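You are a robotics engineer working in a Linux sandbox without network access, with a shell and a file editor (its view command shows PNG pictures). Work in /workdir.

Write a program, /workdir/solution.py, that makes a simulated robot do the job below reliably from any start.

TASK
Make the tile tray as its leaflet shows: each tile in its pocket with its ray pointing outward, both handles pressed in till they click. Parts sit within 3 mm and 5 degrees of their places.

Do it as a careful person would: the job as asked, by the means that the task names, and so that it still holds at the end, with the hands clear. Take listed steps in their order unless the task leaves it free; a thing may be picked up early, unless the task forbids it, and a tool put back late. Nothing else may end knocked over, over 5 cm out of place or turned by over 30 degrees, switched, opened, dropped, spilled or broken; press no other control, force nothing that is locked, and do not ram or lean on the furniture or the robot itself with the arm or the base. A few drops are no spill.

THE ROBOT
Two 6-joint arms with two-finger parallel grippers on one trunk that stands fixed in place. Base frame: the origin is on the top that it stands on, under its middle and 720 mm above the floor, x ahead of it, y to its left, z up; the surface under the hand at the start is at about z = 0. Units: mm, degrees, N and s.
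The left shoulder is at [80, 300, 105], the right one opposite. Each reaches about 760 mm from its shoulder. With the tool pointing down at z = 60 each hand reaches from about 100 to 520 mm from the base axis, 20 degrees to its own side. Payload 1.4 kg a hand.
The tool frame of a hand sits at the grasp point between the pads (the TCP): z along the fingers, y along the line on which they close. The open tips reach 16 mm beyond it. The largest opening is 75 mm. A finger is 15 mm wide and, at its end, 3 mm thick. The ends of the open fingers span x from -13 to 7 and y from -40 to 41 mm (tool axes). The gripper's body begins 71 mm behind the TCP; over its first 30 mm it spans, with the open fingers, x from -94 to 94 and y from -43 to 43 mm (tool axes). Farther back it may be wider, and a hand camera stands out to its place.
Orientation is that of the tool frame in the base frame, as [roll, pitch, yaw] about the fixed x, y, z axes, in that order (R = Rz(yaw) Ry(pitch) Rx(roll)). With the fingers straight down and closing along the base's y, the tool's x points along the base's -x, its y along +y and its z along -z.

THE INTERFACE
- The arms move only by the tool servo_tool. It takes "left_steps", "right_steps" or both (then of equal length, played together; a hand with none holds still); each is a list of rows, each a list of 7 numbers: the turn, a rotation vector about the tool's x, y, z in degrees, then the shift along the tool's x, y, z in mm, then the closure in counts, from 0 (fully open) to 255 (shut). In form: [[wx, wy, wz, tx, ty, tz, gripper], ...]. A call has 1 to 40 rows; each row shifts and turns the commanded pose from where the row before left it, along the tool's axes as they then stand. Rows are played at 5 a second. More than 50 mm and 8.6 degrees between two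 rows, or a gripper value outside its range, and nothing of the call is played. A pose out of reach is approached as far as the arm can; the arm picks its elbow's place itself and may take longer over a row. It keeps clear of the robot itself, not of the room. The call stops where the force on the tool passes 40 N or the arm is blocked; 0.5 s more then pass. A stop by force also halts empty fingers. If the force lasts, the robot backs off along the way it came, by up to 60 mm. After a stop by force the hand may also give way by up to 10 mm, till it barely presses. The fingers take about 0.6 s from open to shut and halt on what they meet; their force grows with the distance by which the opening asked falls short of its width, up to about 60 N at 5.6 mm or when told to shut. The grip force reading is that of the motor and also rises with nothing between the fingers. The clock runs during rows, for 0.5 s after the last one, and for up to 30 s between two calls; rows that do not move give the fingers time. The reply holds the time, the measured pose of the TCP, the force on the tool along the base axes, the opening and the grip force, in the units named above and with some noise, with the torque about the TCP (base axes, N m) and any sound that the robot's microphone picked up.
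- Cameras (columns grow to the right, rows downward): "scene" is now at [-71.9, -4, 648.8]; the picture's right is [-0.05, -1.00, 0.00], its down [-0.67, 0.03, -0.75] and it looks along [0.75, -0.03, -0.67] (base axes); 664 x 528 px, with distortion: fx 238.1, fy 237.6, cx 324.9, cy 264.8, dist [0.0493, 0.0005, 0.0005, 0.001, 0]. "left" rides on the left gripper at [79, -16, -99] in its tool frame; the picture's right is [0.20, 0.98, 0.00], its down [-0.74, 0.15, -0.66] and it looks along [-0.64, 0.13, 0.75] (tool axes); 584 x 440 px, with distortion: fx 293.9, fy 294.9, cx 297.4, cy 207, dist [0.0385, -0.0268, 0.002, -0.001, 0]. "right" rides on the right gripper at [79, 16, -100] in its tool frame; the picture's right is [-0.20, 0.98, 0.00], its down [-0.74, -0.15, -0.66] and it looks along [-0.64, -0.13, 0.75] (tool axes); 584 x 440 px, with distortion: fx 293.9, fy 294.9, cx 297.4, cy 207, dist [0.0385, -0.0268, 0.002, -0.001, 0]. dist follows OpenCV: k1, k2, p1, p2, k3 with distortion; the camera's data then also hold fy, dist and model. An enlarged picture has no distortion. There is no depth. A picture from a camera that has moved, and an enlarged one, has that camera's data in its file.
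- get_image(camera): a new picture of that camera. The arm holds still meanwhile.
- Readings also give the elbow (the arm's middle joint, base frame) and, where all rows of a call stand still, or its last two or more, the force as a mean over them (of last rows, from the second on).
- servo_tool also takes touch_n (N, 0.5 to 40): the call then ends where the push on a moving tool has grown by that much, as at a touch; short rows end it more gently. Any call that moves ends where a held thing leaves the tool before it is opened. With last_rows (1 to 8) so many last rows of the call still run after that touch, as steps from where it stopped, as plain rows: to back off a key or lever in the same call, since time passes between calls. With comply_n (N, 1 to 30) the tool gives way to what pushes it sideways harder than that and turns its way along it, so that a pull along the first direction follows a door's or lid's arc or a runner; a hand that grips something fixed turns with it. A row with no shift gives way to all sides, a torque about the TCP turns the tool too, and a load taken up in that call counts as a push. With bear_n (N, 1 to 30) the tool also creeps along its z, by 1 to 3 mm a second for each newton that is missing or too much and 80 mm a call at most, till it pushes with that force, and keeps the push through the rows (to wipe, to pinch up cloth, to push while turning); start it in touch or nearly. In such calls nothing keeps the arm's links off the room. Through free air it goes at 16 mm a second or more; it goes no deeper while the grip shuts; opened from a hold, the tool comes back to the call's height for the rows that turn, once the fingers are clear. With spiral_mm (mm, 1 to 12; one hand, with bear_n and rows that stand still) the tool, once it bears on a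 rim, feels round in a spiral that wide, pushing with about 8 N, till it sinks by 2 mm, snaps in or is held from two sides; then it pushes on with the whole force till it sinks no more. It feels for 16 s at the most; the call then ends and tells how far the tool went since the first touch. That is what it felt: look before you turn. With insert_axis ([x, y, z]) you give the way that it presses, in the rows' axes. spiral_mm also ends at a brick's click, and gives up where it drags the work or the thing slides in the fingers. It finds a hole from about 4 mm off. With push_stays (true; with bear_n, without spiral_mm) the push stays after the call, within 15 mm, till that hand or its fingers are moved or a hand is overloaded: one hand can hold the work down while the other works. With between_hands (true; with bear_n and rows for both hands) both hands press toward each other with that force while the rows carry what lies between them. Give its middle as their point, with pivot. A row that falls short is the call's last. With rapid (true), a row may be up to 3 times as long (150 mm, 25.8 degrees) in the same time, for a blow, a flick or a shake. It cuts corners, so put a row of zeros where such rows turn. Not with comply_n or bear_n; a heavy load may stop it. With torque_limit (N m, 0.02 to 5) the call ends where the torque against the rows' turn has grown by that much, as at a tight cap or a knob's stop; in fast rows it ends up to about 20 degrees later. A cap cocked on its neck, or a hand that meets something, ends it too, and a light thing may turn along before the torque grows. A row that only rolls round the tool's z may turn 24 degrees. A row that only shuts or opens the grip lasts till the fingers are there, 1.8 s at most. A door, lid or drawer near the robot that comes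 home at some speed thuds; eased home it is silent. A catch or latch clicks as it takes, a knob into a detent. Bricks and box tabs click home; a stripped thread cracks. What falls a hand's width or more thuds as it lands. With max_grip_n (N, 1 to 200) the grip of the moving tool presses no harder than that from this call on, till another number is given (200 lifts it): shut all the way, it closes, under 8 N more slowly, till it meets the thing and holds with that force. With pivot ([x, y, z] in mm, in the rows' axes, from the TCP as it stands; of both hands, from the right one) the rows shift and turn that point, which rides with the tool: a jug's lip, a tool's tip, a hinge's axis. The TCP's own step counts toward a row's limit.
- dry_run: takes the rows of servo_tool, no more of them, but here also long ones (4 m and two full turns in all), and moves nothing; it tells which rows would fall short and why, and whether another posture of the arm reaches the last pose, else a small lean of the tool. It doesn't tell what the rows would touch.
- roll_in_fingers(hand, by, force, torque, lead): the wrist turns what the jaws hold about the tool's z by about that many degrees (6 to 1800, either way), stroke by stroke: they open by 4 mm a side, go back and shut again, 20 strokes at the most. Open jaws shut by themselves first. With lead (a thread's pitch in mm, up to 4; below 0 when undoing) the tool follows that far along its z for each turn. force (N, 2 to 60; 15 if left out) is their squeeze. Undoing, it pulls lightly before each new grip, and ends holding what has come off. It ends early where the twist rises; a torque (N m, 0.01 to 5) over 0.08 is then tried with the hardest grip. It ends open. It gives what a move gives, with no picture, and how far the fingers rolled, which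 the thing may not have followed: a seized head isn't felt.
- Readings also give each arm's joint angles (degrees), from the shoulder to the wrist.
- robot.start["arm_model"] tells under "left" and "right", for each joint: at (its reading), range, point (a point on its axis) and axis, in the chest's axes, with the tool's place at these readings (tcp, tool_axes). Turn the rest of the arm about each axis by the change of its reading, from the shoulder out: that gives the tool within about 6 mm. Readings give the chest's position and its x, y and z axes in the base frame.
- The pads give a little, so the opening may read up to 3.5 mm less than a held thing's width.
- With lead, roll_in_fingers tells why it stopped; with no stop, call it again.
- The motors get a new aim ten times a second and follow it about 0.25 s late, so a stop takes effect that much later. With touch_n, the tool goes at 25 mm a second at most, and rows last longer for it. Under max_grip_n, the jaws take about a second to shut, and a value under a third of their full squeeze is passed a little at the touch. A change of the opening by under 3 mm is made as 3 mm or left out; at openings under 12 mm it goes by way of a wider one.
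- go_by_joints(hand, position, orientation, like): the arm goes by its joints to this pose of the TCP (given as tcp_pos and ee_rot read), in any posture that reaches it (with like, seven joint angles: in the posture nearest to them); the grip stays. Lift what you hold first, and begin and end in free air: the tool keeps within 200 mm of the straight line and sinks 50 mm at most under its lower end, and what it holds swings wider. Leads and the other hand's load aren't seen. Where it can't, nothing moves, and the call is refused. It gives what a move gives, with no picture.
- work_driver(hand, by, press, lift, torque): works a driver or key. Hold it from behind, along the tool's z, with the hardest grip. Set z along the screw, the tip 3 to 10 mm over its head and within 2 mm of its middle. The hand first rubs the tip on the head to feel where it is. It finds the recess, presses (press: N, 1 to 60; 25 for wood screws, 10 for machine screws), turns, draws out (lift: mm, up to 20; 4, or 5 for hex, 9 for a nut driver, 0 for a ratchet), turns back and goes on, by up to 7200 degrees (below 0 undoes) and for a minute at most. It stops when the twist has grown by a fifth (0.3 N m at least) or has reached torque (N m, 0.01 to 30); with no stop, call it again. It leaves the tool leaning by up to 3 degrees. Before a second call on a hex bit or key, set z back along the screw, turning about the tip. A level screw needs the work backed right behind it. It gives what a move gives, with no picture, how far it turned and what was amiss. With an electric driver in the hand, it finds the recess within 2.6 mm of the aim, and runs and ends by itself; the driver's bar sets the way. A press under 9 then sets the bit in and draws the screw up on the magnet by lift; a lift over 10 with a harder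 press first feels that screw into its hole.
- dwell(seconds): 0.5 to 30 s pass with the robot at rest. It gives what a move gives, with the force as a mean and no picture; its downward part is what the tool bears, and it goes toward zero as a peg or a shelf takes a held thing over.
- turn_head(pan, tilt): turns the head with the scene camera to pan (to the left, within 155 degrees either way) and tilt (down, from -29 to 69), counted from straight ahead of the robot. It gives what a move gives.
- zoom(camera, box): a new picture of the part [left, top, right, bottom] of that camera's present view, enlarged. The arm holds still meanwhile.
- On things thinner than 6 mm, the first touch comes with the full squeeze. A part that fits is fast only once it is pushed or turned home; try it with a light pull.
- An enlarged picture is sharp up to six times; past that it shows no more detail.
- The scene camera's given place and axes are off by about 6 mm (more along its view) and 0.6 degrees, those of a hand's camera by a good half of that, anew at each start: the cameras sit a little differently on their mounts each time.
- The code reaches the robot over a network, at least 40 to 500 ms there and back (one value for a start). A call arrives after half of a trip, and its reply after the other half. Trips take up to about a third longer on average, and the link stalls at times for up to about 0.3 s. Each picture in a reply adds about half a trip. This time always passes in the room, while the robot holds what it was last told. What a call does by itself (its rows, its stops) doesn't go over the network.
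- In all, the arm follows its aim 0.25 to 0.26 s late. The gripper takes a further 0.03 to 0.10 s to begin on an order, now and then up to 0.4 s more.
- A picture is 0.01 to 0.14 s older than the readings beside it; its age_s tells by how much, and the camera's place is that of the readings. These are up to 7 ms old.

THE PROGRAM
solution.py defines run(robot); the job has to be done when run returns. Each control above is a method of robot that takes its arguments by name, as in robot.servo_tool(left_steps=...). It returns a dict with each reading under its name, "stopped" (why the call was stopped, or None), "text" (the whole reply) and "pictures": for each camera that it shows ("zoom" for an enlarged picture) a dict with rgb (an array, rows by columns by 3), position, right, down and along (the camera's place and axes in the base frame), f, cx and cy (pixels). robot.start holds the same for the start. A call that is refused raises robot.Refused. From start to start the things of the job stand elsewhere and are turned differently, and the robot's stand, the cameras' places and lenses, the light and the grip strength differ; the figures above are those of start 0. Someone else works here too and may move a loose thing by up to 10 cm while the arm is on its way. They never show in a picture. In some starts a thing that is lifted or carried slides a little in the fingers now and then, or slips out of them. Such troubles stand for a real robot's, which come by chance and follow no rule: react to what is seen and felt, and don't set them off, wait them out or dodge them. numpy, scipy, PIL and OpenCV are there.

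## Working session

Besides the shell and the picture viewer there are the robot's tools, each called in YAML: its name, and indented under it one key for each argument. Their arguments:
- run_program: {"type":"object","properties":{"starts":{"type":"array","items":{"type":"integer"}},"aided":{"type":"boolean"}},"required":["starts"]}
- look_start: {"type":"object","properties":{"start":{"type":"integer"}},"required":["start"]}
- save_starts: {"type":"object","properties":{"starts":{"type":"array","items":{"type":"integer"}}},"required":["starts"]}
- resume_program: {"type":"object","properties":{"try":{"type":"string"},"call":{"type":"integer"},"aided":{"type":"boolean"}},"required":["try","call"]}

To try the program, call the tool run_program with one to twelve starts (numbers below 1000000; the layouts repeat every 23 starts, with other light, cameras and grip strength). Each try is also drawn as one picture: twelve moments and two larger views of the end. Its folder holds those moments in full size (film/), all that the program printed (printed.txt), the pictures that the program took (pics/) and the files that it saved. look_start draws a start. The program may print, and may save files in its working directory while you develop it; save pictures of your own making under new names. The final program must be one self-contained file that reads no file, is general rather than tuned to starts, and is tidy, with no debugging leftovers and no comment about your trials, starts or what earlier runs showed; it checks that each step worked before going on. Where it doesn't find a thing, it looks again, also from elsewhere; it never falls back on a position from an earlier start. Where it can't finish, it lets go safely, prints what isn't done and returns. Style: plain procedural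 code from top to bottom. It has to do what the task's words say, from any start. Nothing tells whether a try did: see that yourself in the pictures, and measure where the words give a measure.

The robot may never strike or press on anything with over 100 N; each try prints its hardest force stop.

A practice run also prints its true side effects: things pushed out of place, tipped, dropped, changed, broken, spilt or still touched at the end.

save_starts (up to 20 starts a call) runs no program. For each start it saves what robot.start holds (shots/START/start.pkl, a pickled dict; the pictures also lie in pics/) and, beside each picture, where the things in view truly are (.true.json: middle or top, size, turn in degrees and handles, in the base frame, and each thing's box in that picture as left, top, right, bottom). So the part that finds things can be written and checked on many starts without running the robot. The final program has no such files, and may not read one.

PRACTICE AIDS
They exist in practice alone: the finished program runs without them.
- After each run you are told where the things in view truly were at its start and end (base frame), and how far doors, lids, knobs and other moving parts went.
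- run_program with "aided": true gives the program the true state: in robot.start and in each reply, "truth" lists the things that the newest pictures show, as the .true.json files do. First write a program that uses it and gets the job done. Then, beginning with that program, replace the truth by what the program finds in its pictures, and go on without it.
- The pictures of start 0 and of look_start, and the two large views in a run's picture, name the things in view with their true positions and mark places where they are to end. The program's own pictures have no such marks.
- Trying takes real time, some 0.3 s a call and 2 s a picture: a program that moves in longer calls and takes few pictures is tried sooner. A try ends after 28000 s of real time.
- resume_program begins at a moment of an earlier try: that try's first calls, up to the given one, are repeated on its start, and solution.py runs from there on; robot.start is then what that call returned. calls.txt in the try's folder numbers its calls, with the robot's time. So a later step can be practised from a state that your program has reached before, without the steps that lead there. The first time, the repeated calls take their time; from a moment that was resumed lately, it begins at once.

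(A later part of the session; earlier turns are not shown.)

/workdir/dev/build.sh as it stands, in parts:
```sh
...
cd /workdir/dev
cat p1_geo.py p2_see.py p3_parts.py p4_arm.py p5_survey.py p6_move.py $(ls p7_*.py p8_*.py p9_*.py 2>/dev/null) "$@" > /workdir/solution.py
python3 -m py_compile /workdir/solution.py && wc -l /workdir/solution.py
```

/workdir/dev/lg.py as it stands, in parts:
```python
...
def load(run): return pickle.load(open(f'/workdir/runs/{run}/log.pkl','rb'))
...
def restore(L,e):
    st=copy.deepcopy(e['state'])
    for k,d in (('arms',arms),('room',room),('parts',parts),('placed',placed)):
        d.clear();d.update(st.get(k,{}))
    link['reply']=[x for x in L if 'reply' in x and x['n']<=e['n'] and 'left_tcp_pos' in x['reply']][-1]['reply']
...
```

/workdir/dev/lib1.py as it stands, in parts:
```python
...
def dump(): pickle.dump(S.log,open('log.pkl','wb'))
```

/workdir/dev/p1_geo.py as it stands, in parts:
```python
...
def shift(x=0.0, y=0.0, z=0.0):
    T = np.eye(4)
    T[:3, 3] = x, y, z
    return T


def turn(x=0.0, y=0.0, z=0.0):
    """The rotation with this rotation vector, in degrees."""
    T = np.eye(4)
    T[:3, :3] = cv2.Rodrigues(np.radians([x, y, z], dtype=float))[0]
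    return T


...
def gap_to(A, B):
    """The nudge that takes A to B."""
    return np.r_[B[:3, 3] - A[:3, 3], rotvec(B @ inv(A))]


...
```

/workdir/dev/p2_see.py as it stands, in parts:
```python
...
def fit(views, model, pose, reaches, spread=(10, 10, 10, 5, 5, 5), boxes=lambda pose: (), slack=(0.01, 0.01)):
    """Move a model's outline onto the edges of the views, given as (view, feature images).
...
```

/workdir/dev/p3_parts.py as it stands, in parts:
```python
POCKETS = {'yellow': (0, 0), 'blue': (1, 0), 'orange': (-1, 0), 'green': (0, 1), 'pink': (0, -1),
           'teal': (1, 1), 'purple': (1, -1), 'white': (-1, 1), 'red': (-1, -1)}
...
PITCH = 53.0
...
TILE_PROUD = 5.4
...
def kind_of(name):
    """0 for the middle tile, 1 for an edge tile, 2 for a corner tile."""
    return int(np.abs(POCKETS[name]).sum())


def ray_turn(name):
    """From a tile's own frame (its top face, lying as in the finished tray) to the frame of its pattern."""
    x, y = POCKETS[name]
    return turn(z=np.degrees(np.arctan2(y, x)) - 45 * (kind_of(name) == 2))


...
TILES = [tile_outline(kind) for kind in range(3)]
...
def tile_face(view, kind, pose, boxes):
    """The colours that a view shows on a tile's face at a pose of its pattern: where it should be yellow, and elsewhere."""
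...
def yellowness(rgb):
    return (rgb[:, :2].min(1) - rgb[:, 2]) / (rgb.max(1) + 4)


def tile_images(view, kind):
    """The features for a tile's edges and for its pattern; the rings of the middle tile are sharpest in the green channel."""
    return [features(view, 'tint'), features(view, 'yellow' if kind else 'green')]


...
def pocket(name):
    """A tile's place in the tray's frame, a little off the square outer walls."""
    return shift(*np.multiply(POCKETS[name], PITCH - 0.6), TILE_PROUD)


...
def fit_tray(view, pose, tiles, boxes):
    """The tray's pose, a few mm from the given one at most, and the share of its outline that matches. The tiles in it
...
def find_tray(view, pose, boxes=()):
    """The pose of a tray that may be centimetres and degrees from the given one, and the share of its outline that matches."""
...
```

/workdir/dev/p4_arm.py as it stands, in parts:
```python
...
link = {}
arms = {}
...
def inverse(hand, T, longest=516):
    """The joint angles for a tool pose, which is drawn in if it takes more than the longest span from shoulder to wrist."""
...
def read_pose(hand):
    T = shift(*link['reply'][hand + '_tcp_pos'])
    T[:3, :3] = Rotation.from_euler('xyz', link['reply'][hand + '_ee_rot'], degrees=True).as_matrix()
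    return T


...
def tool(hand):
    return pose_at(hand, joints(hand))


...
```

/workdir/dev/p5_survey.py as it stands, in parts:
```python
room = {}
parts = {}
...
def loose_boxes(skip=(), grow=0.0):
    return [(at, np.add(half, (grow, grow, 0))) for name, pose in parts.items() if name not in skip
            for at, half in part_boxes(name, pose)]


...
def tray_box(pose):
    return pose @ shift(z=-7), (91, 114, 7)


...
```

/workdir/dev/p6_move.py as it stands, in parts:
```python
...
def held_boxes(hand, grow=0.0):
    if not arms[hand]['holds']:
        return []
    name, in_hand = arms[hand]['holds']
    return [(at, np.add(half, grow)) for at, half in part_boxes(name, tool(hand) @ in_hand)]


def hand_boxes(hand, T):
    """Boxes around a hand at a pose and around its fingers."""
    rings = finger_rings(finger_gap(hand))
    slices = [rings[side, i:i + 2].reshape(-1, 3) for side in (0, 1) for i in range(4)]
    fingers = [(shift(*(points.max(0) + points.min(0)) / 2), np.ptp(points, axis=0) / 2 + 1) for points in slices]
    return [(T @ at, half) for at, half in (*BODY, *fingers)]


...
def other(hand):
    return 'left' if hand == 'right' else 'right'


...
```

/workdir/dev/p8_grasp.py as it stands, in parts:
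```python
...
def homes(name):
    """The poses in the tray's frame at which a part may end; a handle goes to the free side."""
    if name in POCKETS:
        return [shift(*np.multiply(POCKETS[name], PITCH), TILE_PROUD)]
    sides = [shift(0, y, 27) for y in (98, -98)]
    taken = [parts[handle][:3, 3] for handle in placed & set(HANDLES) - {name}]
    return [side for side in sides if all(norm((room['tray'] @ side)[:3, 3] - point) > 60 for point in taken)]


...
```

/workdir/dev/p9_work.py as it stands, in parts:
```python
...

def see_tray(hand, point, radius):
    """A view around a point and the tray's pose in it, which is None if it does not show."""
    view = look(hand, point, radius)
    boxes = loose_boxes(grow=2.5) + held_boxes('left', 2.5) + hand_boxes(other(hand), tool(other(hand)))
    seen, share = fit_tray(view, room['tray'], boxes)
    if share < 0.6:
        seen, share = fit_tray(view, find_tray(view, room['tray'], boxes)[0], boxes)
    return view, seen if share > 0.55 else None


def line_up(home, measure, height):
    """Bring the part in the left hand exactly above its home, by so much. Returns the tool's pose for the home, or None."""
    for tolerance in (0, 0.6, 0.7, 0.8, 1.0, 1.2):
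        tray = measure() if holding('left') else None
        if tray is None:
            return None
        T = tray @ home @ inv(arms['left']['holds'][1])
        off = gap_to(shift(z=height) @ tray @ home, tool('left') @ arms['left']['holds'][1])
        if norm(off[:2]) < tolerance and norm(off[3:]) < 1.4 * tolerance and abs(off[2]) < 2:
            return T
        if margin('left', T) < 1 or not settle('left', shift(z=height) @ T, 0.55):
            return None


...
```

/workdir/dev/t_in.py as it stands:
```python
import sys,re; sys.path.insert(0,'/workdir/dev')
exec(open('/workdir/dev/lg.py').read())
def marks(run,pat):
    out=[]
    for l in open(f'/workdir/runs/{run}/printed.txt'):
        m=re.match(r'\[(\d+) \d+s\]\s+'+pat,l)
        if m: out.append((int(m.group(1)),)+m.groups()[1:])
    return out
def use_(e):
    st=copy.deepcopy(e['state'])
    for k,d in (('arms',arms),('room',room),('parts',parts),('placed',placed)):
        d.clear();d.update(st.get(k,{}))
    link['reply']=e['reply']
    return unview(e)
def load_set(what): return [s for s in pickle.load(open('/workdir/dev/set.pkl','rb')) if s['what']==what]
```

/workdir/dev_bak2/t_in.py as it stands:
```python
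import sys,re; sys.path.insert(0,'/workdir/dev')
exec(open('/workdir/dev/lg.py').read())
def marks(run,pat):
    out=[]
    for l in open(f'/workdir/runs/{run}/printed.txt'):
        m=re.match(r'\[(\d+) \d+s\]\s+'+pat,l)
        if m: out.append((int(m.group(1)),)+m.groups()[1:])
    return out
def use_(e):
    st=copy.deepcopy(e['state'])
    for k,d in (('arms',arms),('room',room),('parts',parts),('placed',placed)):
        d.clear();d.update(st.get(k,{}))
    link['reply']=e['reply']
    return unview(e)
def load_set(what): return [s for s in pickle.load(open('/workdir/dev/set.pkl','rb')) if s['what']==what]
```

```bash
cd /workdir/dev; python3 - <<'E'
p=open('p3_parts.py').read()
p=p.replace('''    """A tile's place in the tray's frame, a little off the square outer walls."""
    return shift(*np.multiply(POCKETS[name], PITCH - 0.6), TILE_PROUD)''','''    """A tile's place in the tray's frame."""
    return shift(*np.multiply(POCKETS[name], PITCH), TILE_PROUD)''')
open('p3_parts.py','w').write(p)
p=open('p8_grasp.py').read()
p=p.replace("        return [shift(*np.multiply(POCKETS[name], PITCH), TILE_PROUD)]","        return [pocket(name)]")
open('p8_grasp.py','w').write(p)
p=open('p9_work.py').read()
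a=p.index('def see_tray');b=p.index('def line_up')
p=p[:a]+'''def see_tray(hand, point, radius):
    """A view around a point and the tray's pose in it, which is None if it does not show."""
    view, tiles = look(hand, point, radius), placed & set(POCKETS)
    boxes = loose_boxes(grow=2.5) + held_boxes('left', 2.5) + hand_boxes(other(hand), tool(other(hand)))
    seen, share = fit_tray(view, room['tray'], tiles, boxes)
    if share < 0.6:
        guess, _ = find_tray(view, room['tray'], boxes)
        moved = [(guess @ inv(room['tray']) @ box, half) for box, half in boxes]
        seen, share = max((seen, share), fit_tray(view, guess, tiles, moved), key=lambda found: found[1])
    return view, seen if share > 0.5 else None


'''+p[b:]
open('p9_work.py','w').write(p)
E
cat > /tmp/p1.py <<'E'
exec(open('/workdir/dev/t_in.py').read())
S=load_set('placed');out=[]
part=int(sys.argv[1])
for i,s in list(enumerate(S))[part::2]:
    name=s['name'];v=use_(s['a'])
    for n in placed&set(POCKETS): parts[n]=room['tray']@pocket(n)
    look=lambda *a:v
    _,tray=see_tray('left',None,0)
    if tray is None: out.append((i,None));continue
    out.append((i,tray))
pickle.dump(out,open(f'/tmp/tr{part}.pkl','wb'));print(sum(t is None for _,t in out),len(out))
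E
export OMP_NUM_THREADS=1; python3 /tmp/p1.py 0 & python3 /tmp/p1.py 1; wait
cat > /tmp/p2.py <<'E'
exec(open('/workdir/dev/t_in.py').read())
S=load_set('placed');TR=dict(pickle.load(open('/tmp/tr0.pkl','rb'))+pickle.load(open('/tmp/tr1.pkl','rb')))
def seated(view,name,spread,guess=None):
    kind=kind_of(name);home=room['tray']@pocket(name)@ray_turn(name)
    boxes=loose_boxes([name])+[tray_box(room['tray'])]
    pose,share=fit([(view,tile_images(view,kind))],TILES[kind],home if guess is None else guess,(2,1.5,1,0.7,0.5),spread,lambda _:boxes,(0.03,0.3))
    ray,body=tile_face(view,kind,pose,boxes)
    rgb=np.vstack([ray,body]);match=np.corrcoef(yellowness(rgb) if kind else rgb[:,1],np.arange(len(rgb))<len(ray))[0,1] if min(len(ray),len(body))>10 else 0
    return pose,share,match,len(rgb),gap_to(home,pose)
if __name__=='__main__':
  for i,s in enumerate(S):
    if TR[i] is None: print(i,'no tray');continue
    name=s['name'];v=use_(s['b'])
    for n in placed&set(POCKETS): parts[n]=room['tray']@pocket(n)
    v['pose']=room['tray']@inv(TR[i])@v['pose']
    p,sh,m,n,g=seated(v,name,(1,1,.02,.01,.01,1))
    p2,sh2,m2,n2,g2=seated(v,name,(3,3,3,5,5,5),p)
    if sh+m<1.65 or norm(g2[3:5])>2.5 or abs(g2[2])>2 or norm(g[:2])>1.7: print(i,s['run'][9:],s['n'],name,'%.2f %.2f %d'%(sh,m,n),g[[0,1,5]].round(1),'| %.2f %.2f'%(sh2,m2),g2.round(1),'dist %.0f'%norm(v['pose'][:3,3]-p[:3,3]))
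E
python3 /tmp/p2.py
```

```text
0 86
0 86
3 4 210 green 0.73 0.90 1765 [-0.  -0.7 -0.4] | 0.88 0.90 [-0.1  0.1  0.9 -0.7  0.3 -0.4] dist 165
11 4 395 orange 0.65 0.98 1029 [ 0.3  0.1 -0.4] | 0.69 0.98 [ 0.3  0.1  0.4  0.1  0.9 -0.4] dist 189
16 4 405 white 0.82 1.00 938 [ 0.7  0.5 -0. ] | 0.83 1.00 [ 1.2  0.3 -0.5  2.3  3.2  0.8] dist 196
17 4 407 red 0.81 1.00 1133 [ 0.7 -0.7  0.1] | 0.84 1.00 [ 1.  -0.5 -0.2 -1.7  2.4 -0.5] dist 198
28 4 616 white 0.66 1.00 914 [ 1.1 -0.2  0. ] | 0.82 1.00 [ 1.8 -0.1 -1.1  2.3  3.2  1. ] dist 194
29 4 618 red 0.78 1.00 1129 [ 1.8 -0.8  0.6] | 0.87 1.00 [ 2.2 -0.9 -1.  -1.7  2.6 -0.5] dist 195
47 5 397 blue 0.76 1.00 1765 [-0.3  0.7 -0. ] | 0.98 1.00 [-1.8  1.   2.   0.4  0.   0.1] dist 238
53 5 409 white 0.71 1.00 651 [ 0.7  0.2 -0.1] | 0.71 1.00 [ 1.   0.2 -0.2  1.7  2.5 -0.1] dist 200
54 5 411 red 0.84 0.99 1774 [ 0.5 -0.8  0.1] | 0.87 0.99 [-0.1  0.5  3.2  1.2  1.5 -0.1] dist 214
60 5 585 orange 0.71 0.98 1294 [ 1.6 -0.8 -0. ] | 0.82 0.98 [ 1.1 -0.5  2.   2.2 -0.5  0.1] dist 197
65 5 595 white 0.62 1.00 591 [ 1.1  0.  -0.5] | 0.67 1.00 [ 1.5  0.1 -0.3  2.2  3.1  0.1] dist 198
66 5 597 red 0.82 0.99 1773 [ 0.9 -0.8  0.1] | 0.85 0.99 [ 0.4  0.6  3.4  0.9  2.1 -0.3] dist 211
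78 7 379 red 0.75 1.00 1774 [-0.8  0.6 -0.1] | 0.87 1.00 [-1.   2.2  2.5  0.2  1.9 -0.7] dist 168
82 7 391 orange 0.67 0.98 1145 [ 0.2  0.6 -0.2] | 0.73 0.98 [ 0.   0.6  0.7 -0.2 -0.  -0.2] dist 194
86 7 399 purple 0.77 1.00 1220 [-0.1  0.4 -0. ] | 0.88 1.00 [-1.6  0.9  2.   0.5  0.  -0. ] dist 242
87 7 401 white 0.81 1.00 1090 [ 0.3 -0.5 -0.4] | 0.83 1.00 [ 0.8 -0.8 -0.5  2.5  2.9  0.4] dist 202
88 7 403 red 0.83 1.00 1179 [-0.5  0.7  0.2] | 0.87 1.00 [-0.2  1.  -0.1 -1.8  2.7 -0.7] dist 201
92 7 604 orange 0.59 0.98 1055 [ 0.3 -0.  -0. ] | 0.70 0.98 [-0.2 -0.   2.  -0.3  0.1 -0.1] dist 194
96 7 612 purple 0.68 1.00 1210 [ 0.2 -0.  -0.1] | 0.91 1.00 [-1.7  0.7  2.5  0.1  0.  -0.1] dist 239
97 7 614 white 0.69 1.00 1014 [ 0.1 -0.7 -0.2] | 0.84 1.00 [ 0.5 -1.3  0.4  2.7  3.5  0.7] dist 201
98 7 616 red 0.63 1.00 1082 [-0.1 -0.9  0.2] | 0.84 1.00 [ 0.  -0.2  1.  -2.6  3.  -0.6] dist 201
100 7 626 white 0.65 1.00 1774 [ 0.1 -0.8 -0.4] | 0.82 1.00 [-0.7 -1.1  1.9 -0.3  0.7 -0.3] dist 198
112 9 402 blue 0.72 1.00 1765 [ 0.4  0.7 -0. ] | 0.97 1.00 [-1.3  1.1  2.2  0.3 -0.2  0.1] dist 231
129 9 923 white 0.65 1.00 318 [ 1.  -0.2  0. ] | 0.66 1.00 [ 1.4  0.  -0.9  1.2  1.7  0.3] dist 196
135 9 966 white 0.79 1.00 1774 [ 0.6 -0.4 -0.1] | 0.98 1.00 [-0.7  0.3  2.2 -0.6 -0.2 -0.1] dist 196
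136 11 70 yellow 0.79 0.79 1109 [ 0.7  0.1 -0. ] | 0.85 0.79 [ 0.8 -0.1  0.4 -0.9  0.2  0. ] dist 165
152 11 420 white 0.77 1.00 1023 [-0.3  0.3 -0.1] | 0.86 1.00 [ 0.   0.2 -0.6  2.1  3.2  0.7] dist 202
153 11 422 red 0.73 1.00 1023 [ 0.7 -0.6  0. ] | 0.81 1.00 [ 1.1 -0.4 -0.4 -2.   2.4 -0.6] dist 201
159 11 663 orange 0.65 0.98 1000 [ 1.   0.9 -0.1] | 0.69 0.98 [ 0.9  0.9  0.9 -0.4  0.7 -0.1] dist 193
164 11 673 white 0.82 1.00 1008 [-0.1  0.3 -0.2] | 0.86 1.00 [ 0.4  0.2 -0.7  2.5  3.2  0.7] dist 202
165 11 675 red 0.68 1.00 985 [ 1.  -0.7 -0.1] | 0.81 1.00 [ 1.1 -0.3  0.7 -1.8  2.9 -0.6] dist 200
167 11 685 pink 0.59 1.00 1765 [-0.2  0.3 -0.2] | 0.77 1.00 [-1.   0.7  1.8 -0.2 -0.4 -0.3] dist 201
169 11 710 white 0.75 1.00 1774 [-0.5  0.1 -0.1] | 0.90 1.00 [-1.8 -0.   2.4 -1.5  0.  -0.3] dist 191
170 11 718 white 0.67 1.00 1774 [-0.6 -0.  -0.1] | 0.92 1.00 [-1.8 -0.3  2.6 -1.2  0.1 -0.2] dist 195
```

```bash
cd /workdir; cat > /tmp/p3.py <<'E'
__name__='x'
exec(open('/tmp/p2.py').read())
A=[]
for i,s in enumerate(S):
    name=s['name'];v=use_(s['b'])
    for n in placed&set(POCKETS): parts[n]=room['tray']@pocket(n)
    v['pose']=room['tray']@inv(TR[i])@v['pose']
    p,sh,m,n,g=seated(v,name,(2,2,.02,2,2,2))
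    A.append([sh,m,n/1765,norm(g[:2]),norm(g[3:5]),abs(g[5]),norm(v['pose'][:3,3]-p[:3,3])])
    if A[-1][3]>1.8 or A[-1][4]>2: print(i,name,np.array(A[-1]))
A=np.array(A);print(np.percentile(A,[0,5,50,95,100],axis=0))
E
python3 /tmp/p3.py; grep -h -B3 "STOPPED" runs/01[89]_start*/printed.txt | grep -v "^ *$" | cut -c1-150 | grep -B1 "left the tool" | grep -v "^--" | head -60
```

```text
16 white [  0.87   1.     0.54   1.06   2.68   0.66 196.06]
17 red [  0.82   1.     0.65   1.06   2.23   0.36 197.54]
28 white [  0.84   1.     0.53   1.52   2.31   0.77 193.88]
29 red [  0.9    1.     0.64   2.06   1.97   0.18 195.27]
87 white [  0.87   1.     0.63   1.02   2.77   0.26 201.95]
88 red [  0.87   1.     0.67   0.99   2.31   0.55 200.77]
97 white [  0.79   1.     0.58   1.15   2.87   0.4  201.15]
98 red [  0.82   1.     0.62   0.51   3.05   0.41 200.45]
110 red [  0.85   1.     1.01   0.55   2.18   0.63 163.61]
120 red [  0.91   1.     1.01   0.82   2.16   0.81 178.04]
121 red [  0.84   1.     1.01   0.31   2.06   0.64 169.22]
152 white [  0.9    1.     0.58   0.2    2.56   0.56 201.55]
153 red [  0.81   1.     0.58   0.97   2.1    0.43 200.71]
164 white [  0.89   1.     0.58   0.2    2.81   0.48 201.5 ]
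165 red [  0.82   1.     0.56   1.27   2.51   0.55 199.93]
[[  0.58   0.79   0.18   0.07   0.06   0.   153.76]
 [  0.68   0.93   0.58   0.21   0.16   0.02 162.62]
 [  0.83   1.     1.     0.69   0.86   0.19 195.46]
 [  0.93   1.     1.01   1.24   2.27   0.63 239.02]
 [  0.96   1.     1.01   2.06   3.05   0.81 250.28]]
[329 545s]   grip True 47.1 [ 0.8 -0.3 -1.8 -0.1 -0.1 -0.5]
[330 547s] STOPPED stopped in row 6 (left hand): the held thing left the tool; the commanded pose is now the measured one
[68 134s]   grip True 47.0 [-0.2  0.2  0.3 -0.2  0.1 -0.1]
[69 136s] STOPPED stopped in row 6 (left hand): the held thing left the tool; the commanded pose is now the measured one
[132 231s]   grip True 47.0 [-0.2 -0.6 -0.2 -0.  -0.  -0.4]
[133 233s] STOPPED stopped in row 7 (right hand): the held thing left the tool; the commanded pose is now the measured one
[51 98s]   grip True 46.8 [-1.2 -0.7 -0.4 -0.   0.2 -0.2]
[52 100s] STOPPED stopped in row 6 (left hand): the held thing left the tool; the commanded pose is now the measured one
[65 119s]   grip True 46.8 [-0.7  0.7 -0.2 -0.2  0.3 -0.1]
[67 122s] STOPPED stopped in row 4 (left hand): the held thing left the tool; the commanded pose is now the measured one
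[50 100s]   grip True 47.0 [ 1.  -1.6 -3.1  0.2  0.1 -0.7]
[51 102s] STOPPED stopped in row 5 (left hand): the held thing left the tool; the commanded pose is now the measured one
```

```bash
cd /workdir; grep -v "^ *$" runs/019_start9/printed.txt | cut -c1-200 | sed -n '/\[49[0-9] /,$p' | grep -v best_handle | cut -c1-175 | head -90
```

```text
[490 694s]   grip True 11.2 [ 2.1  1.6 -1.2 -0.4  0.5  0.1]
[492 697s]   hand_over True
[498 708s]   measure [-1.6  1.8  0.   0.4  0.7  0.1] slid [ 3.5 -0.2 -5.6  1.   1.2  0.2] at [-0.4 97.3 43.6 -1.  -0.3 -0.4] true [([452.0, 189.0, 16.0], -156.0, 90), ([311.0,
[507 720s]   measure [-3.4  0.4  2.3  0.1  1.5 -0.4] slid [ 0.4 -0.2 -1.2  0.1  0.8 -0.1] at [-0.1 99.5 22.2  0.4  0.1  0.5] true [([452.0, 189.0, 16.0], -156.0, 90), ([311.0,
[513 727s]   measure [-3.7  1.2  0.   0.1  0.  -0.1] slid [ 1.8  1.5  2.2  0.2 -0.3 -1.6] at [-1.1 98.9 23.6 -0.1  1.1  1.3] true [([452.0, 189.0, 16.0], -156.0, 90), ([311.0,
[518 731s]   measure [-3.6  1.2  0.   0.   0.  -0. ] slid [ 0.4 -0.2  0.  -0.3  0.2 -0.5] at [-0.2 98.3 22.9  0.2  0.3  0.4] true [([452.0, 189.0, 16.0], -156.0, 90), ([312.0,
[518 731s]   line_up True
[522 737s] TEXT heard: snap
[523 738s] PRESS True [-0.9  0.9 -0.2  0.2 -0.   0.9] [1.4, 1.2, 10.4] [([452.0, 189.0, 16.0], -156.0, 90), ([311.0, 246.0, 36.0], -91.0, 0)]
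[523 738s]   let go; lag [-0.1  0.5  0.5  0.   0.   0.1]
[530 748s]   examine left second handle [0.2 0.6 0.6 0.8 1.3]
[530 748s] plan second handle [415.6 173.3  16.2] yaw 115 tilt 91 ('left', 'set aside', 9.8, 28, array([ 10.5, -12.5,  -0. ]), 1)
[533 752s]   examine left second handle [0.1 2.5 2.2 0.9 0.3]
[543 770s]   grip True 12.1 [ 0.5 -0.1 -1.3 -0.1 -0.1 -0. ]
[548 779s]   let go; lag [-0.9 -1.9  3.4 -0.1  0.1 -0.1]
[555 792s]   examine right second handle [-0.5 -1.  -1.1  0.3  2.2]
[555 792s] plan second handle [212.3 -51.    6.8] yaw -160 tilt 92 ('right', 'hand over', 0.0, 40, array([ 16.5, -12.5,   0. ]), 3)
[558 796s]   examine right second handle [ 0.1 -2.2 -1.2  0.5 -1.3]
[562 803s]   grip True 12.0 [ 0.4  1.  -0.1  0.   0.1 -0.4]
[569 812s]   offer [ 3.7 -6.8  1.3 -0.5  1.5  2. ]
[573 818s]   grip True 11.2 [ 0.5  1.9  0.  -0.2  0.1 -0.1]
[575 822s]   hand_over True
[581 832s]   measure [-0.7  0.3  0.   0.   0.1 -0.2] slid [ 2.4  0.4 -3.6  0.1  0.2  0.3] at [   0.4 -100.9   41.7   -0.9   -0.6    0.4] true [([311.0, 47.0, 66.0], 91.0, 1), 
[585 834s]   measure None slid [ 0.  0.  0. -0. -0. -0.] at None true [([311.0, 50.0, 47.0], 90.0, 0), ([311.0, 246.0, 36.0], -91.0, 0)] [311.0, 148.0, 17.0]
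[585 834s]   line_up False
[585 834s] UNLOAD left second handle 11.1
[590 846s]   let go; lag [ 0.4 -0.5  0.5 -0.1  0.1 -0. ]
[597 857s]   examine right second handle [ 1.1 -1.   1.   0.3  1.7]
[597 857s] plan second handle [221.6 -54.2   6.6] yaw 9 tilt 92 ('right', 'hand over', 0.2, 40, array([ 16.5, -12.5,   0. ]), 2)
[600 863s]   examine right second handle [-0.1 -1.  -1.2 -0.2 -0.8]
[603 867s]   grip True 12.1 [ 0.1 -0.9  0.3  0.3 -0.  -0.2]
[610 876s]   offer [ 4.2 -7.3 -0.2 -0.4  1.5  2.2]
[614 883s]   grip True 11.2 [ 0.4  2.1 -0.5 -0.7 -0.1  0. ]
[616 886s]   hand_over True
[622 896s]   measure [-0.2  0.5 -0.5  0.3  0.  -0.2] slid [ 2.2  0.5 -4.2  0.1  0.2  0.1] at [   0.1 -100.9   42.3   -0.8   -0.3    0.1] true [([311.0, 47.0, 67.0], 90.0, 1), 
[628 902s]   measure [-0.6  0.3  0.9 -0.3  0.7 -0.7] slid [-1.1 -0.1 -2.3 -0.2  1.2 -0.3] at [  1.6 -97.9  23.2   0.6   0.3   0.7] true [([311.0, 50.0, 48.0], 90.0, 0), ([311.
[639 919s]   measure [-0.3  1.2 -0.3 -0.   0.  -0.5] slid [-0.   0.1  1.3 -0.3 -0.7 -0.1] at [ -1.3 -98.3  21.1   0.3   0.4  -0.1] true [([308.0, 50.0, 45.0], 89.0, 0), ([311.
[650 935s]   measure [-0.4  0.7 -0.3  0.1  0.2 -0.4] slid [ 1.7  0.   0.9  0.5 -0.   0.1] at [ -2.3 -95.3  21.   -0.6   0.   -0.2] true [([309.0, 53.0, 45.0], 90.0, 0), ([311.
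[661 951s]   measure [-0.3  0.5 -0.3  0.1  0.1 -0.4] slid [-0.5 -0.1 -0.6  0.3 -0.2 -0.1] at [ -1.8 -97.6  21.7   0.2  -0.1   0. ] true [([309.0, 51.0, 46.0], 90.0, 1), ([311.
[672 968s]   measure [-0.7  0.5  0.   0.1  0.1 -0.2] slid [ 0.1  0.1 -0.3  0.  -0.2 -0. ] at [ -0.9 -97.3  23.6  -0.1  -0.1  -0.2] true [([310.0, 51.0, 48.0], 90.0, 1), ([311.
[674 972s]   line_up False
[674 972s] UNLOAD left second handle 11.1
[679 983s]   let go; lag [-1.  -1.   0.3 -0.1  0.3 -0.2]
[686 993s]   examine right second handle [-0.7 -0.1 -1.2 -0.  -1.5]
[686 993s] plan second handle [219.7 -54.2   6.7] yaw -174 tilt 88 ('right', 'hand over', 0.0, 40, array([ 16.5, -12.5,   0. ]), 2)
[689 996s]   examine right second handle [-1.  -0.  -1.8 -0.2 -1.4]
[693 1002s]   grip True 12.0 [ 0.1  0.6  0.1 -0.1 -0.1 -0.2]
[700 1011s]   offer [ 2.5 -6.6  0.2 -0.7  1.3  2.1]
[704 1018s]   grip True 11.2 [-0.3  1.7 -1.1 -0.4  0.1  0.1]
[706 1022s]   hand_over True
[712 1031s]   measure [-0.1 -0.2  0.5 -0.   0.7 -0.6] slid [ 2.1 -0.2 -4.2  0.1  1.2  0.4] at [ -0.6 -99.2  41.9  -0.7   0.    0.5] true [([310.0, 48.0, 66.0], 90.0, 1), ([311
[723 1048s]   measure [-0.5  0.3  0.7 -0.1  0.6 -0.6] slid [ 0.3  0.  -0.8  0.4 -0.3  0.1] at [ -1.  -97.4  22.9  -0.2   0.1   0. ] true [([310.0, 51.0, 47.0], 90.0, 1), ([311
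[734 1064s]   measure [-0.3  0.8  1.1 -0.5  0.9 -0.7] slid [-0.4  0.1 -1.3  0.1  0.8 -0.5] at [ -1.1 -98.2  22.2   0.2   0.7   0.5] true [([310.0, 51.0, 46.0], 90.0, 1), ([311
[742 1081s]   line_up False
[742 1081s] UNLOAD left second handle 11.1
[747 1092s]   let go; lag [-1.5 -1.4  2.3 -0.6  0.1 -0.4]
[754 1102s]   examine right second handle [ 0.3 -1.8  0.5 -0.   1.1]
[754 1102s] plan second handle [220.2 -56.9   6.2] yaw 8 tilt 91 ('right', 'hand over', 0.1, 40, array([ 16.5, -12.5,   0. ]), 1)
[757 1107s]   examine right second handle [ 0.4 -1.7 -1.  -0.2 -1.2]
[760 1111s]   grip True 12.1 [ 0.2  0.6 -0.3  0.  -0.1 -0.1]
[767 1120s]   offer [ 4.  -6.6  0.1 -0.7  1.5  2.1]
[772 1129s]   grip True 11.1 [-1.9  1.3 -0.2 -0.5 -0.2 -0. ]
[774 1133s]   hand_over True
[780 1142s]   measure [-0.4  0.  -0.1  0.1  0.4 -0.4] slid [ 2.6  0.2 -4.2 -0.2  0.7  0.2] at [ -1.3 -97.3  41.7  -0.3  -0.1   0.4] true [([309.0, 50.0, 66.0], 91.0, 0), ([311
[791 1158s]   measure [-1.   0.4  0.1  0.   0.1 -0.3] slid [-1.1  0.3  0.2  0.  -0.6 -0.4] at [  1.  -96.7  21.7  -0.1  -0.1   0.2] true [([310.0, 51.0, 46.0], 90.0, 0), ([311
[798 1167s]   measure [-0.4  0.7 -0.3 -0.   0.1 -0.4] slid [-0.1 -0.3  0.1 -0.4  0.2  0. ] at [ -0.3 -98.7  22.    0.2   0.    0.1] true [([309.0, 49.0, 46.0], 90.0, 0), ([311
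[809 1183s]   measure [-0.3  1.6 -0.6 -0.1 -0.  -0.6] slid [ 1.3  0.1 -1.2  0.1  0.2 -0.2] at [ -2.4 -98.4  24.1   0.1   0.5   0.3] true [([308.0, 51.0, 47.0], 90.0, 0), ([311
[820 1199s]   measure [-0.3  1.4 -0.5 -0.   0.1 -0.5] slid [-0.  -0.   0.4  0.5 -0.  -0. ] at [ -1.9 -95.9  21.8  -0.4   0.2   0. ] true [([309.0, 53.0, 45.0], 90.0, 0), ([311
[831 1216s]   measure [-0.6  0.3 -0.   0.1  0.2 -0.4] slid [-0.1  0.1  0.5  0.5 -0.1  0.1] at [ -1.4 -94.7  20.8  -0.3   0.1  -0.1] true [([309.0, 53.0, 45.0], 90.0, 1), ([311
[839 1232s]   line_up False
[839 1232s] UNLOAD left second handle 11.1
[844 1242s]   let go; lag [-1.2 -1.1  0.1 -0.3 -0.   0. ]
[851 1252s]   examine right second handle [-0.1 -0.3 -1.8  0.5  1.2]
[851 1252s] plan second handle [220.7 -54.5   6.9] yaw -172 tilt 91 ('right', 'hand over', 0.0, 40, array([ 16.5, -12.5,   0. ]), 2)
[854 1256s]   examine right second handle [ 0.5 -1.6 -1.4  0.5 -0.9]
[857 1260s]   grip True 12.1 [-0.8  1.8 -0.5 -0.3 -0.1 -0.2]
[864 1269s]   offer [ 3.7 -7.2  0.1  0.1  1.   2.1]
[870 1280s]   grip True 11.2 [ 0.3  2.   0.  -0.4  0.2  0.2]
[872 1284s]   hand_over True
[878 1293s]   measure [-0.4  0.4 -0.5  0.1  0.  -0.2] slid [ 1.8  0.3 -3.4  0.1  0.5  0.3] at [  1.4 -99.6  42.9  -0.5  -0.5  -0.2] true [([312.0, 48.0, 67.0], 90.0, 1), ([311
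[885 1301s]   measure [-0.4  0.2  0.4 -0.1  0.4 -0.6] slid [-1.1 -0.2 -0.6 -0.1  0.5 -0.5] at [  1.1 -97.7  21.7   0.4   0.    0.7] true [([310.0, 50.0, 46.0], 90.0, 0), ([311
[892 1310s]   measure [-0.3  1.2 -0.3 -0.   0.  -0.5] slid [ 0.2  0.4  0.  -0.1 -0.  -0.1] at [ -0.7 -98.4  23.6   0.2   0.2  -0.1] true [([309.0, 50.0, 48.0], 90.0, 0), ([311
[896 1313s]   measure [-0.6  1.3 -0.4 -0.1 -0.  -0.4] slid [ 0.4 -0.1 -0.1 -0.1 -0.3  0.1] at [ -0.2 -98.3  22.9  -0.2  -0.2  -0.3] true [([309.0, 50.0, 47.0], 90.0, 1), ([311
[896 1313s]   line_up True
[901 1319s] TEXT heard: snap
[902 1320s] PRESS True [ 1.6  0.1  0.1 -0.5 -0.4  0. ] [1.2, -1.8, 11.6] [([311.0, 50.0, 36.0], 90.0, 0), ([311.0, 246.0, 36.0], -91.0, 0)]
[902 1320s]   let go; lag [0.2 0.7 0.7 0.  0.  0.1]
[909 1330s] IN PLACE yellow [-1.6  1.4  2.7 -0.3 -0.5  0.1] truth (array([-1. ,  0. , -0.4]), -90.0, 0)
[911 1330s] NOT IN PLACE blue [-2.6  4.1  4.2  0.2  0.4  0. ] truth (array([ 0. ,  1. , -0.4]), 0.0, 0)
[913 1330s] NOT IN PLACE orange [-0.3  0.2  3.2  1.3  0.9 -0.1] truth (array([ 0. , -1. , -0.4]), 0.0, 0)
```

```bash
cd /workdir; cat > /tmp/s1.py <<'E'
exec(open('/workdir/dev/t_in.py').read())
L=load(sys.argv[1]);a,b=int(sys.argv[2]),int(sys.argv[3])
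R=[x for x in L if 'reply' in x]
def rp(r,h='left'):
    link['reply']=r;return read_pose(h)
# integrate the commanded pose
e=[x for x in L if 'view' in x and x['n']<=a][-1];restore(L,e);aim=arms['left']['aim'];
for x in R:
    if e['n']<x['n']<=b and 'left_steps' in x['kw']:
        qs=[]
        for row in x['kw']['left_steps']:
            aim=aim@shift(*row[3:6])@turn(*row[:3]);qs.append(inverse('left',aim))
        T=rp(x['reply']);q=inverse('left',T)
        print(x['n'],len(qs),'cmd',qs[-1],'q-cmd',q-qs[-1],'runup',qs[-5]-qs[-1] if len(qs)>4 else '','pos',T[:3,3].round(1))
E
python3 /tmp/s1.py 019_start9 628 672
```

```text
629 7 cmd [-40.41  24.86  88.29  69.2   -2.07  40.23] q-cmd [ 0.32 -0.91  0.94 -0.4  -0.55  0.44] runup [ 1.6  -1.96 -3.21  3.46 -1.72  1.66] pos [292.5  56.9  67.6]
630 7 cmd [-40.53  24.9   88.2   69.24  -2.04  40.15] q-cmd [ 0.1  -0.62  0.93 -0.6  -0.35  0.35] runup [ 1.6  -1.96 -3.21  3.46 -1.72  1.66] pos [292.2  55.5  65.9]
631 7 cmd [-40.42  24.73  88.2   69.36  -2.16  40.19] q-cmd [-0.07 -0.8   0.67 -0.56 -0.28  0.68] runup [ 1.6  -1.96 -3.21  3.46 -1.72  1.66] pos [292.5  54.4  68.9]
632 7 cmd [-40.29  24.76  88.3   69.38  -2.23  40.05] q-cmd [ 0.16 -0.61  0.57 -0.48 -0.45  0.47] runup [ 1.6  -1.96 -3.21  3.46 -1.72  1.66] pos [293.1  55.9  67.9]
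633 7 cmd [-40.34  24.7   88.38  69.36  -2.19  40.07] q-cmd [ 0.2  -0.83  0.93 -0.5  -0.35  0.54] runup [ 1.6  -1.96 -3.21  3.46 -1.72  1.66] pos [292.   57.3  67.7]
634 7 cmd [-40.38  24.75  88.28  69.35  -2.21  40.06] q-cmd [ 0.2  -1.01  1.17 -0.86 -0.28  0.41] runup [ 1.6  -1.96 -3.21  3.46 -1.72  1.66] pos [292.6  56.8  67.6]
635 7 cmd [-40.4   24.85  88.2   69.49  -2.25  40.1 ] q-cmd [ 0.29 -1.12  1.2  -0.83 -0.59  0.3 ] runup [ 1.6  -1.96 -3.21  3.46 -1.72  1.66] pos [291.9  56.6  68.2]
636 7 cmd [-40.46  24.96  88.2   69.56  -2.15  40.17] q-cmd [ 0.18 -0.68  1.01 -0.72 -0.51  0.36] runup [ 1.6  -1.96 -3.21  3.46 -1.72  1.66] pos [291.4  56.4  65.9]
640 7 cmd [-40.33  24.78  88.38  69.44  -2.15  40.13] q-cmd [ 0.27 -0.83  1.17 -0.68 -0.3   0.49] runup [ 1.6  -1.96 -3.21  3.46 -1.72  1.66] pos [291.9  58.3  66.3]
641 7 cmd [-40.38  24.76  88.38  69.41  -2.28  40.05] q-cmd [ 0.09 -0.89  1.1  -0.77 -0.48  0.62] runup [ 1.6  -1.96 -3.21  3.46 -1.72  1.66] pos [291.   56.1  67.1]
642 7 cmd [-40.28  24.8   88.38  69.45  -2.19  39.96] q-cmd [ 0.06 -0.95  0.86 -0.5  -0.35  0.73] runup [ 1.6  -1.96 -3.21  3.46 -1.72  1.66] pos [291.6  56.9  68.2]
643 7 cmd [-40.24  24.84  88.38  69.33  -2.23  39.88] q-cmd [-0.02 -0.97  1.   -0.62 -0.24  0.55] runup [ 1.6  -1.96 -3.21  3.46 -1.72  1.66] pos [291.8  57.   67.3]
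644 7 cmd [-40.18  24.86  88.38  69.33  -2.29  39.91] q-cmd [ 0.23 -1.07  1.14 -0.64 -0.6   0.52] runup [ 1.6  -1.96 -3.21  3.46 -1.72  1.66] pos [291.9  57.6  67.5]
645 7 cmd [-40.25  24.91  88.38  69.34  -2.18  39.95] q-cmd [ 0.27 -1.16  1.44 -0.77 -0.7   0.4 ] runup [ 1.6  -1.96 -3.21  3.46 -1.72  1.66] pos [291.1  58.2  66.5]
646 7 cmd [-40.31  24.98  88.38  69.4   -2.08  40.02] q-cmd [ 0.1  -0.66  0.79 -0.36 -0.35  0.55] runup [ 1.6  -1.96 -3.21  3.46 -1.72  1.66] pos [291.6  57.5  65.8]
647 7 cmd [-40.28  24.82  88.41  69.27  -2.15  40.  ] q-cmd [ 0.37 -1.08  1.41 -0.76 -0.52  0.28] runup [ 1.6  -1.96 -3.21  3.46 -1.72  1.66] pos [292.   58.8  66.4]
651 7 cmd [-40.45  25.77  86.98  70.43  -1.72  40.36] q-cmd [-0.07 -0.94  1.07 -0.56 -0.3   0.8 ] runup [ 1.6  -1.96 -3.23  3.46 -1.72  1.66] pos [292.3  55.7  67.4]
652 7 cmd [-40.2   25.74  86.98  70.36  -1.87  40.07] q-cmd [ 0.21 -0.97  1.29 -0.75 -0.41  0.57] runup [ 1.6  -1.96 -3.23  3.46 -1.72  1.66] pos [294.1  57.6  66.9]
653 7 cmd [-40.34  25.76  86.98  70.47  -1.82  40.16] q-cmd [ 0.01 -1.1   1.43 -0.96 -0.55  0.72] runup [ 1.6  -1.96 -3.23  3.46 -1.72  1.66] pos [292.4  56.   67. ]
654 7 cmd [-40.28  25.83  86.98  70.61  -1.74  40.12] q-cmd [-0.08 -0.58  0.68 -0.31 -0.36  0.47] runup [ 1.6  -1.96 -3.23  3.46 -1.72  1.66] pos [292.7  56.7  66.9]
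655 7 cmd [-40.22  25.65  87.06  70.41  -1.78  40.2 ] q-cmd [ 0.18 -1.03  1.32 -0.82 -0.43  0.39] runup [ 1.6  -1.96 -3.23  3.46 -1.72  1.66] pos [293.8  57.8  67.3]
656 7 cmd [-40.29  25.72  86.98  70.49  -1.78  40.28] q-cmd [ 0.19 -0.94  1.12 -0.79 -0.44  0.48] runup [ 1.6  -1.96 -3.23  3.46 -1.72  1.66] pos [294.1  56.9  67.5]
657 7 cmd [-40.33  25.73  86.98  70.53  -1.77  40.29] q-cmd [ 0.36 -1.06  1.34 -0.78 -0.72  0.33] runup [ 1.6  -1.96 -3.23  3.46 -1.72  1.66] pos [293.2  57.7  67.5]
658 7 cmd [-40.43  25.78  86.98  70.55  -1.66  40.36] q-cmd [-0.1  -1.02  1.34 -0.87 -0.21  0.72] runup [ 1.6  -1.96 -3.23  3.46 -1.72  1.66] pos [292.2  56.3  66.6]
662 7 cmd [-40.4   26.05  86.74  70.88  -1.66  40.3 ] q-cmd [-0.03 -0.67  0.67 -0.25 -0.37  0.54] runup [ 1.6  -1.96 -3.23  3.45 -1.72  1.66] pos [292.4  56.5  67.3]
663 7 cmd [-40.3   25.79  86.9   70.44  -1.69  40.3 ] q-cmd [ 0.36 -0.69  0.87 -0.5  -0.72  0.29] runup [ 1.6  -1.96 -3.23  3.45 -1.72  1.66] pos [294.7  57.   67.2]
664 7 cmd [-40.52  25.77  86.8   70.52  -1.49  40.46] q-cmd [ 0.13 -1.25  1.52 -0.89 -0.39  0.5 ] runup [ 1.6  -1.96 -3.23  3.45 -1.72  1.66] pos [293.   56.7  67.9]
665 7 cmd [-40.48  26.03  86.74  70.74  -1.58  40.4 ] q-cmd [ 0.05 -0.92  1.33 -1.02 -0.55  0.57] runup [ 1.6  -1.96 -3.23  3.45 -1.72  1.66] pos [292.7  55.7  65.7]
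666 7 cmd [-40.43  26.01  86.74  70.88  -1.55  40.35] q-cmd [ 0.19 -0.89  1.02 -0.63 -0.49  0.41] runup [ 1.6  -1.96 -3.23  3.45 -1.72  1.66] pos [293.2  57.3  67.2]
667 7 cmd [-40.46  25.98  86.74  70.81  -1.57  40.39] q-cmd [ 0.37 -0.77  0.95 -0.57 -0.62  0.44] runup [ 1.6  -1.96 -3.23  3.45 -1.72  1.66] pos [293.8  57.3  67. ]
668 7 cmd [-40.55  25.92  86.74  70.74  -1.52  40.4 ] q-cmd [ 0.21 -0.87  1.2  -0.62 -0.53  0.57] runup [ 1.6  -1.96 -3.23  3.45 -1.72  1.66] pos [292.5  56.9  66.8]
669 7 cmd [-40.54  25.92  86.74  70.72  -1.53  40.35] q-cmd [ 0.21 -1.16  1.15 -0.68 -0.55  0.52] runup [ 1.6  -1.96 -3.23  3.45 -1.72  1.66] pos [293.1  56.5  68.5]
```

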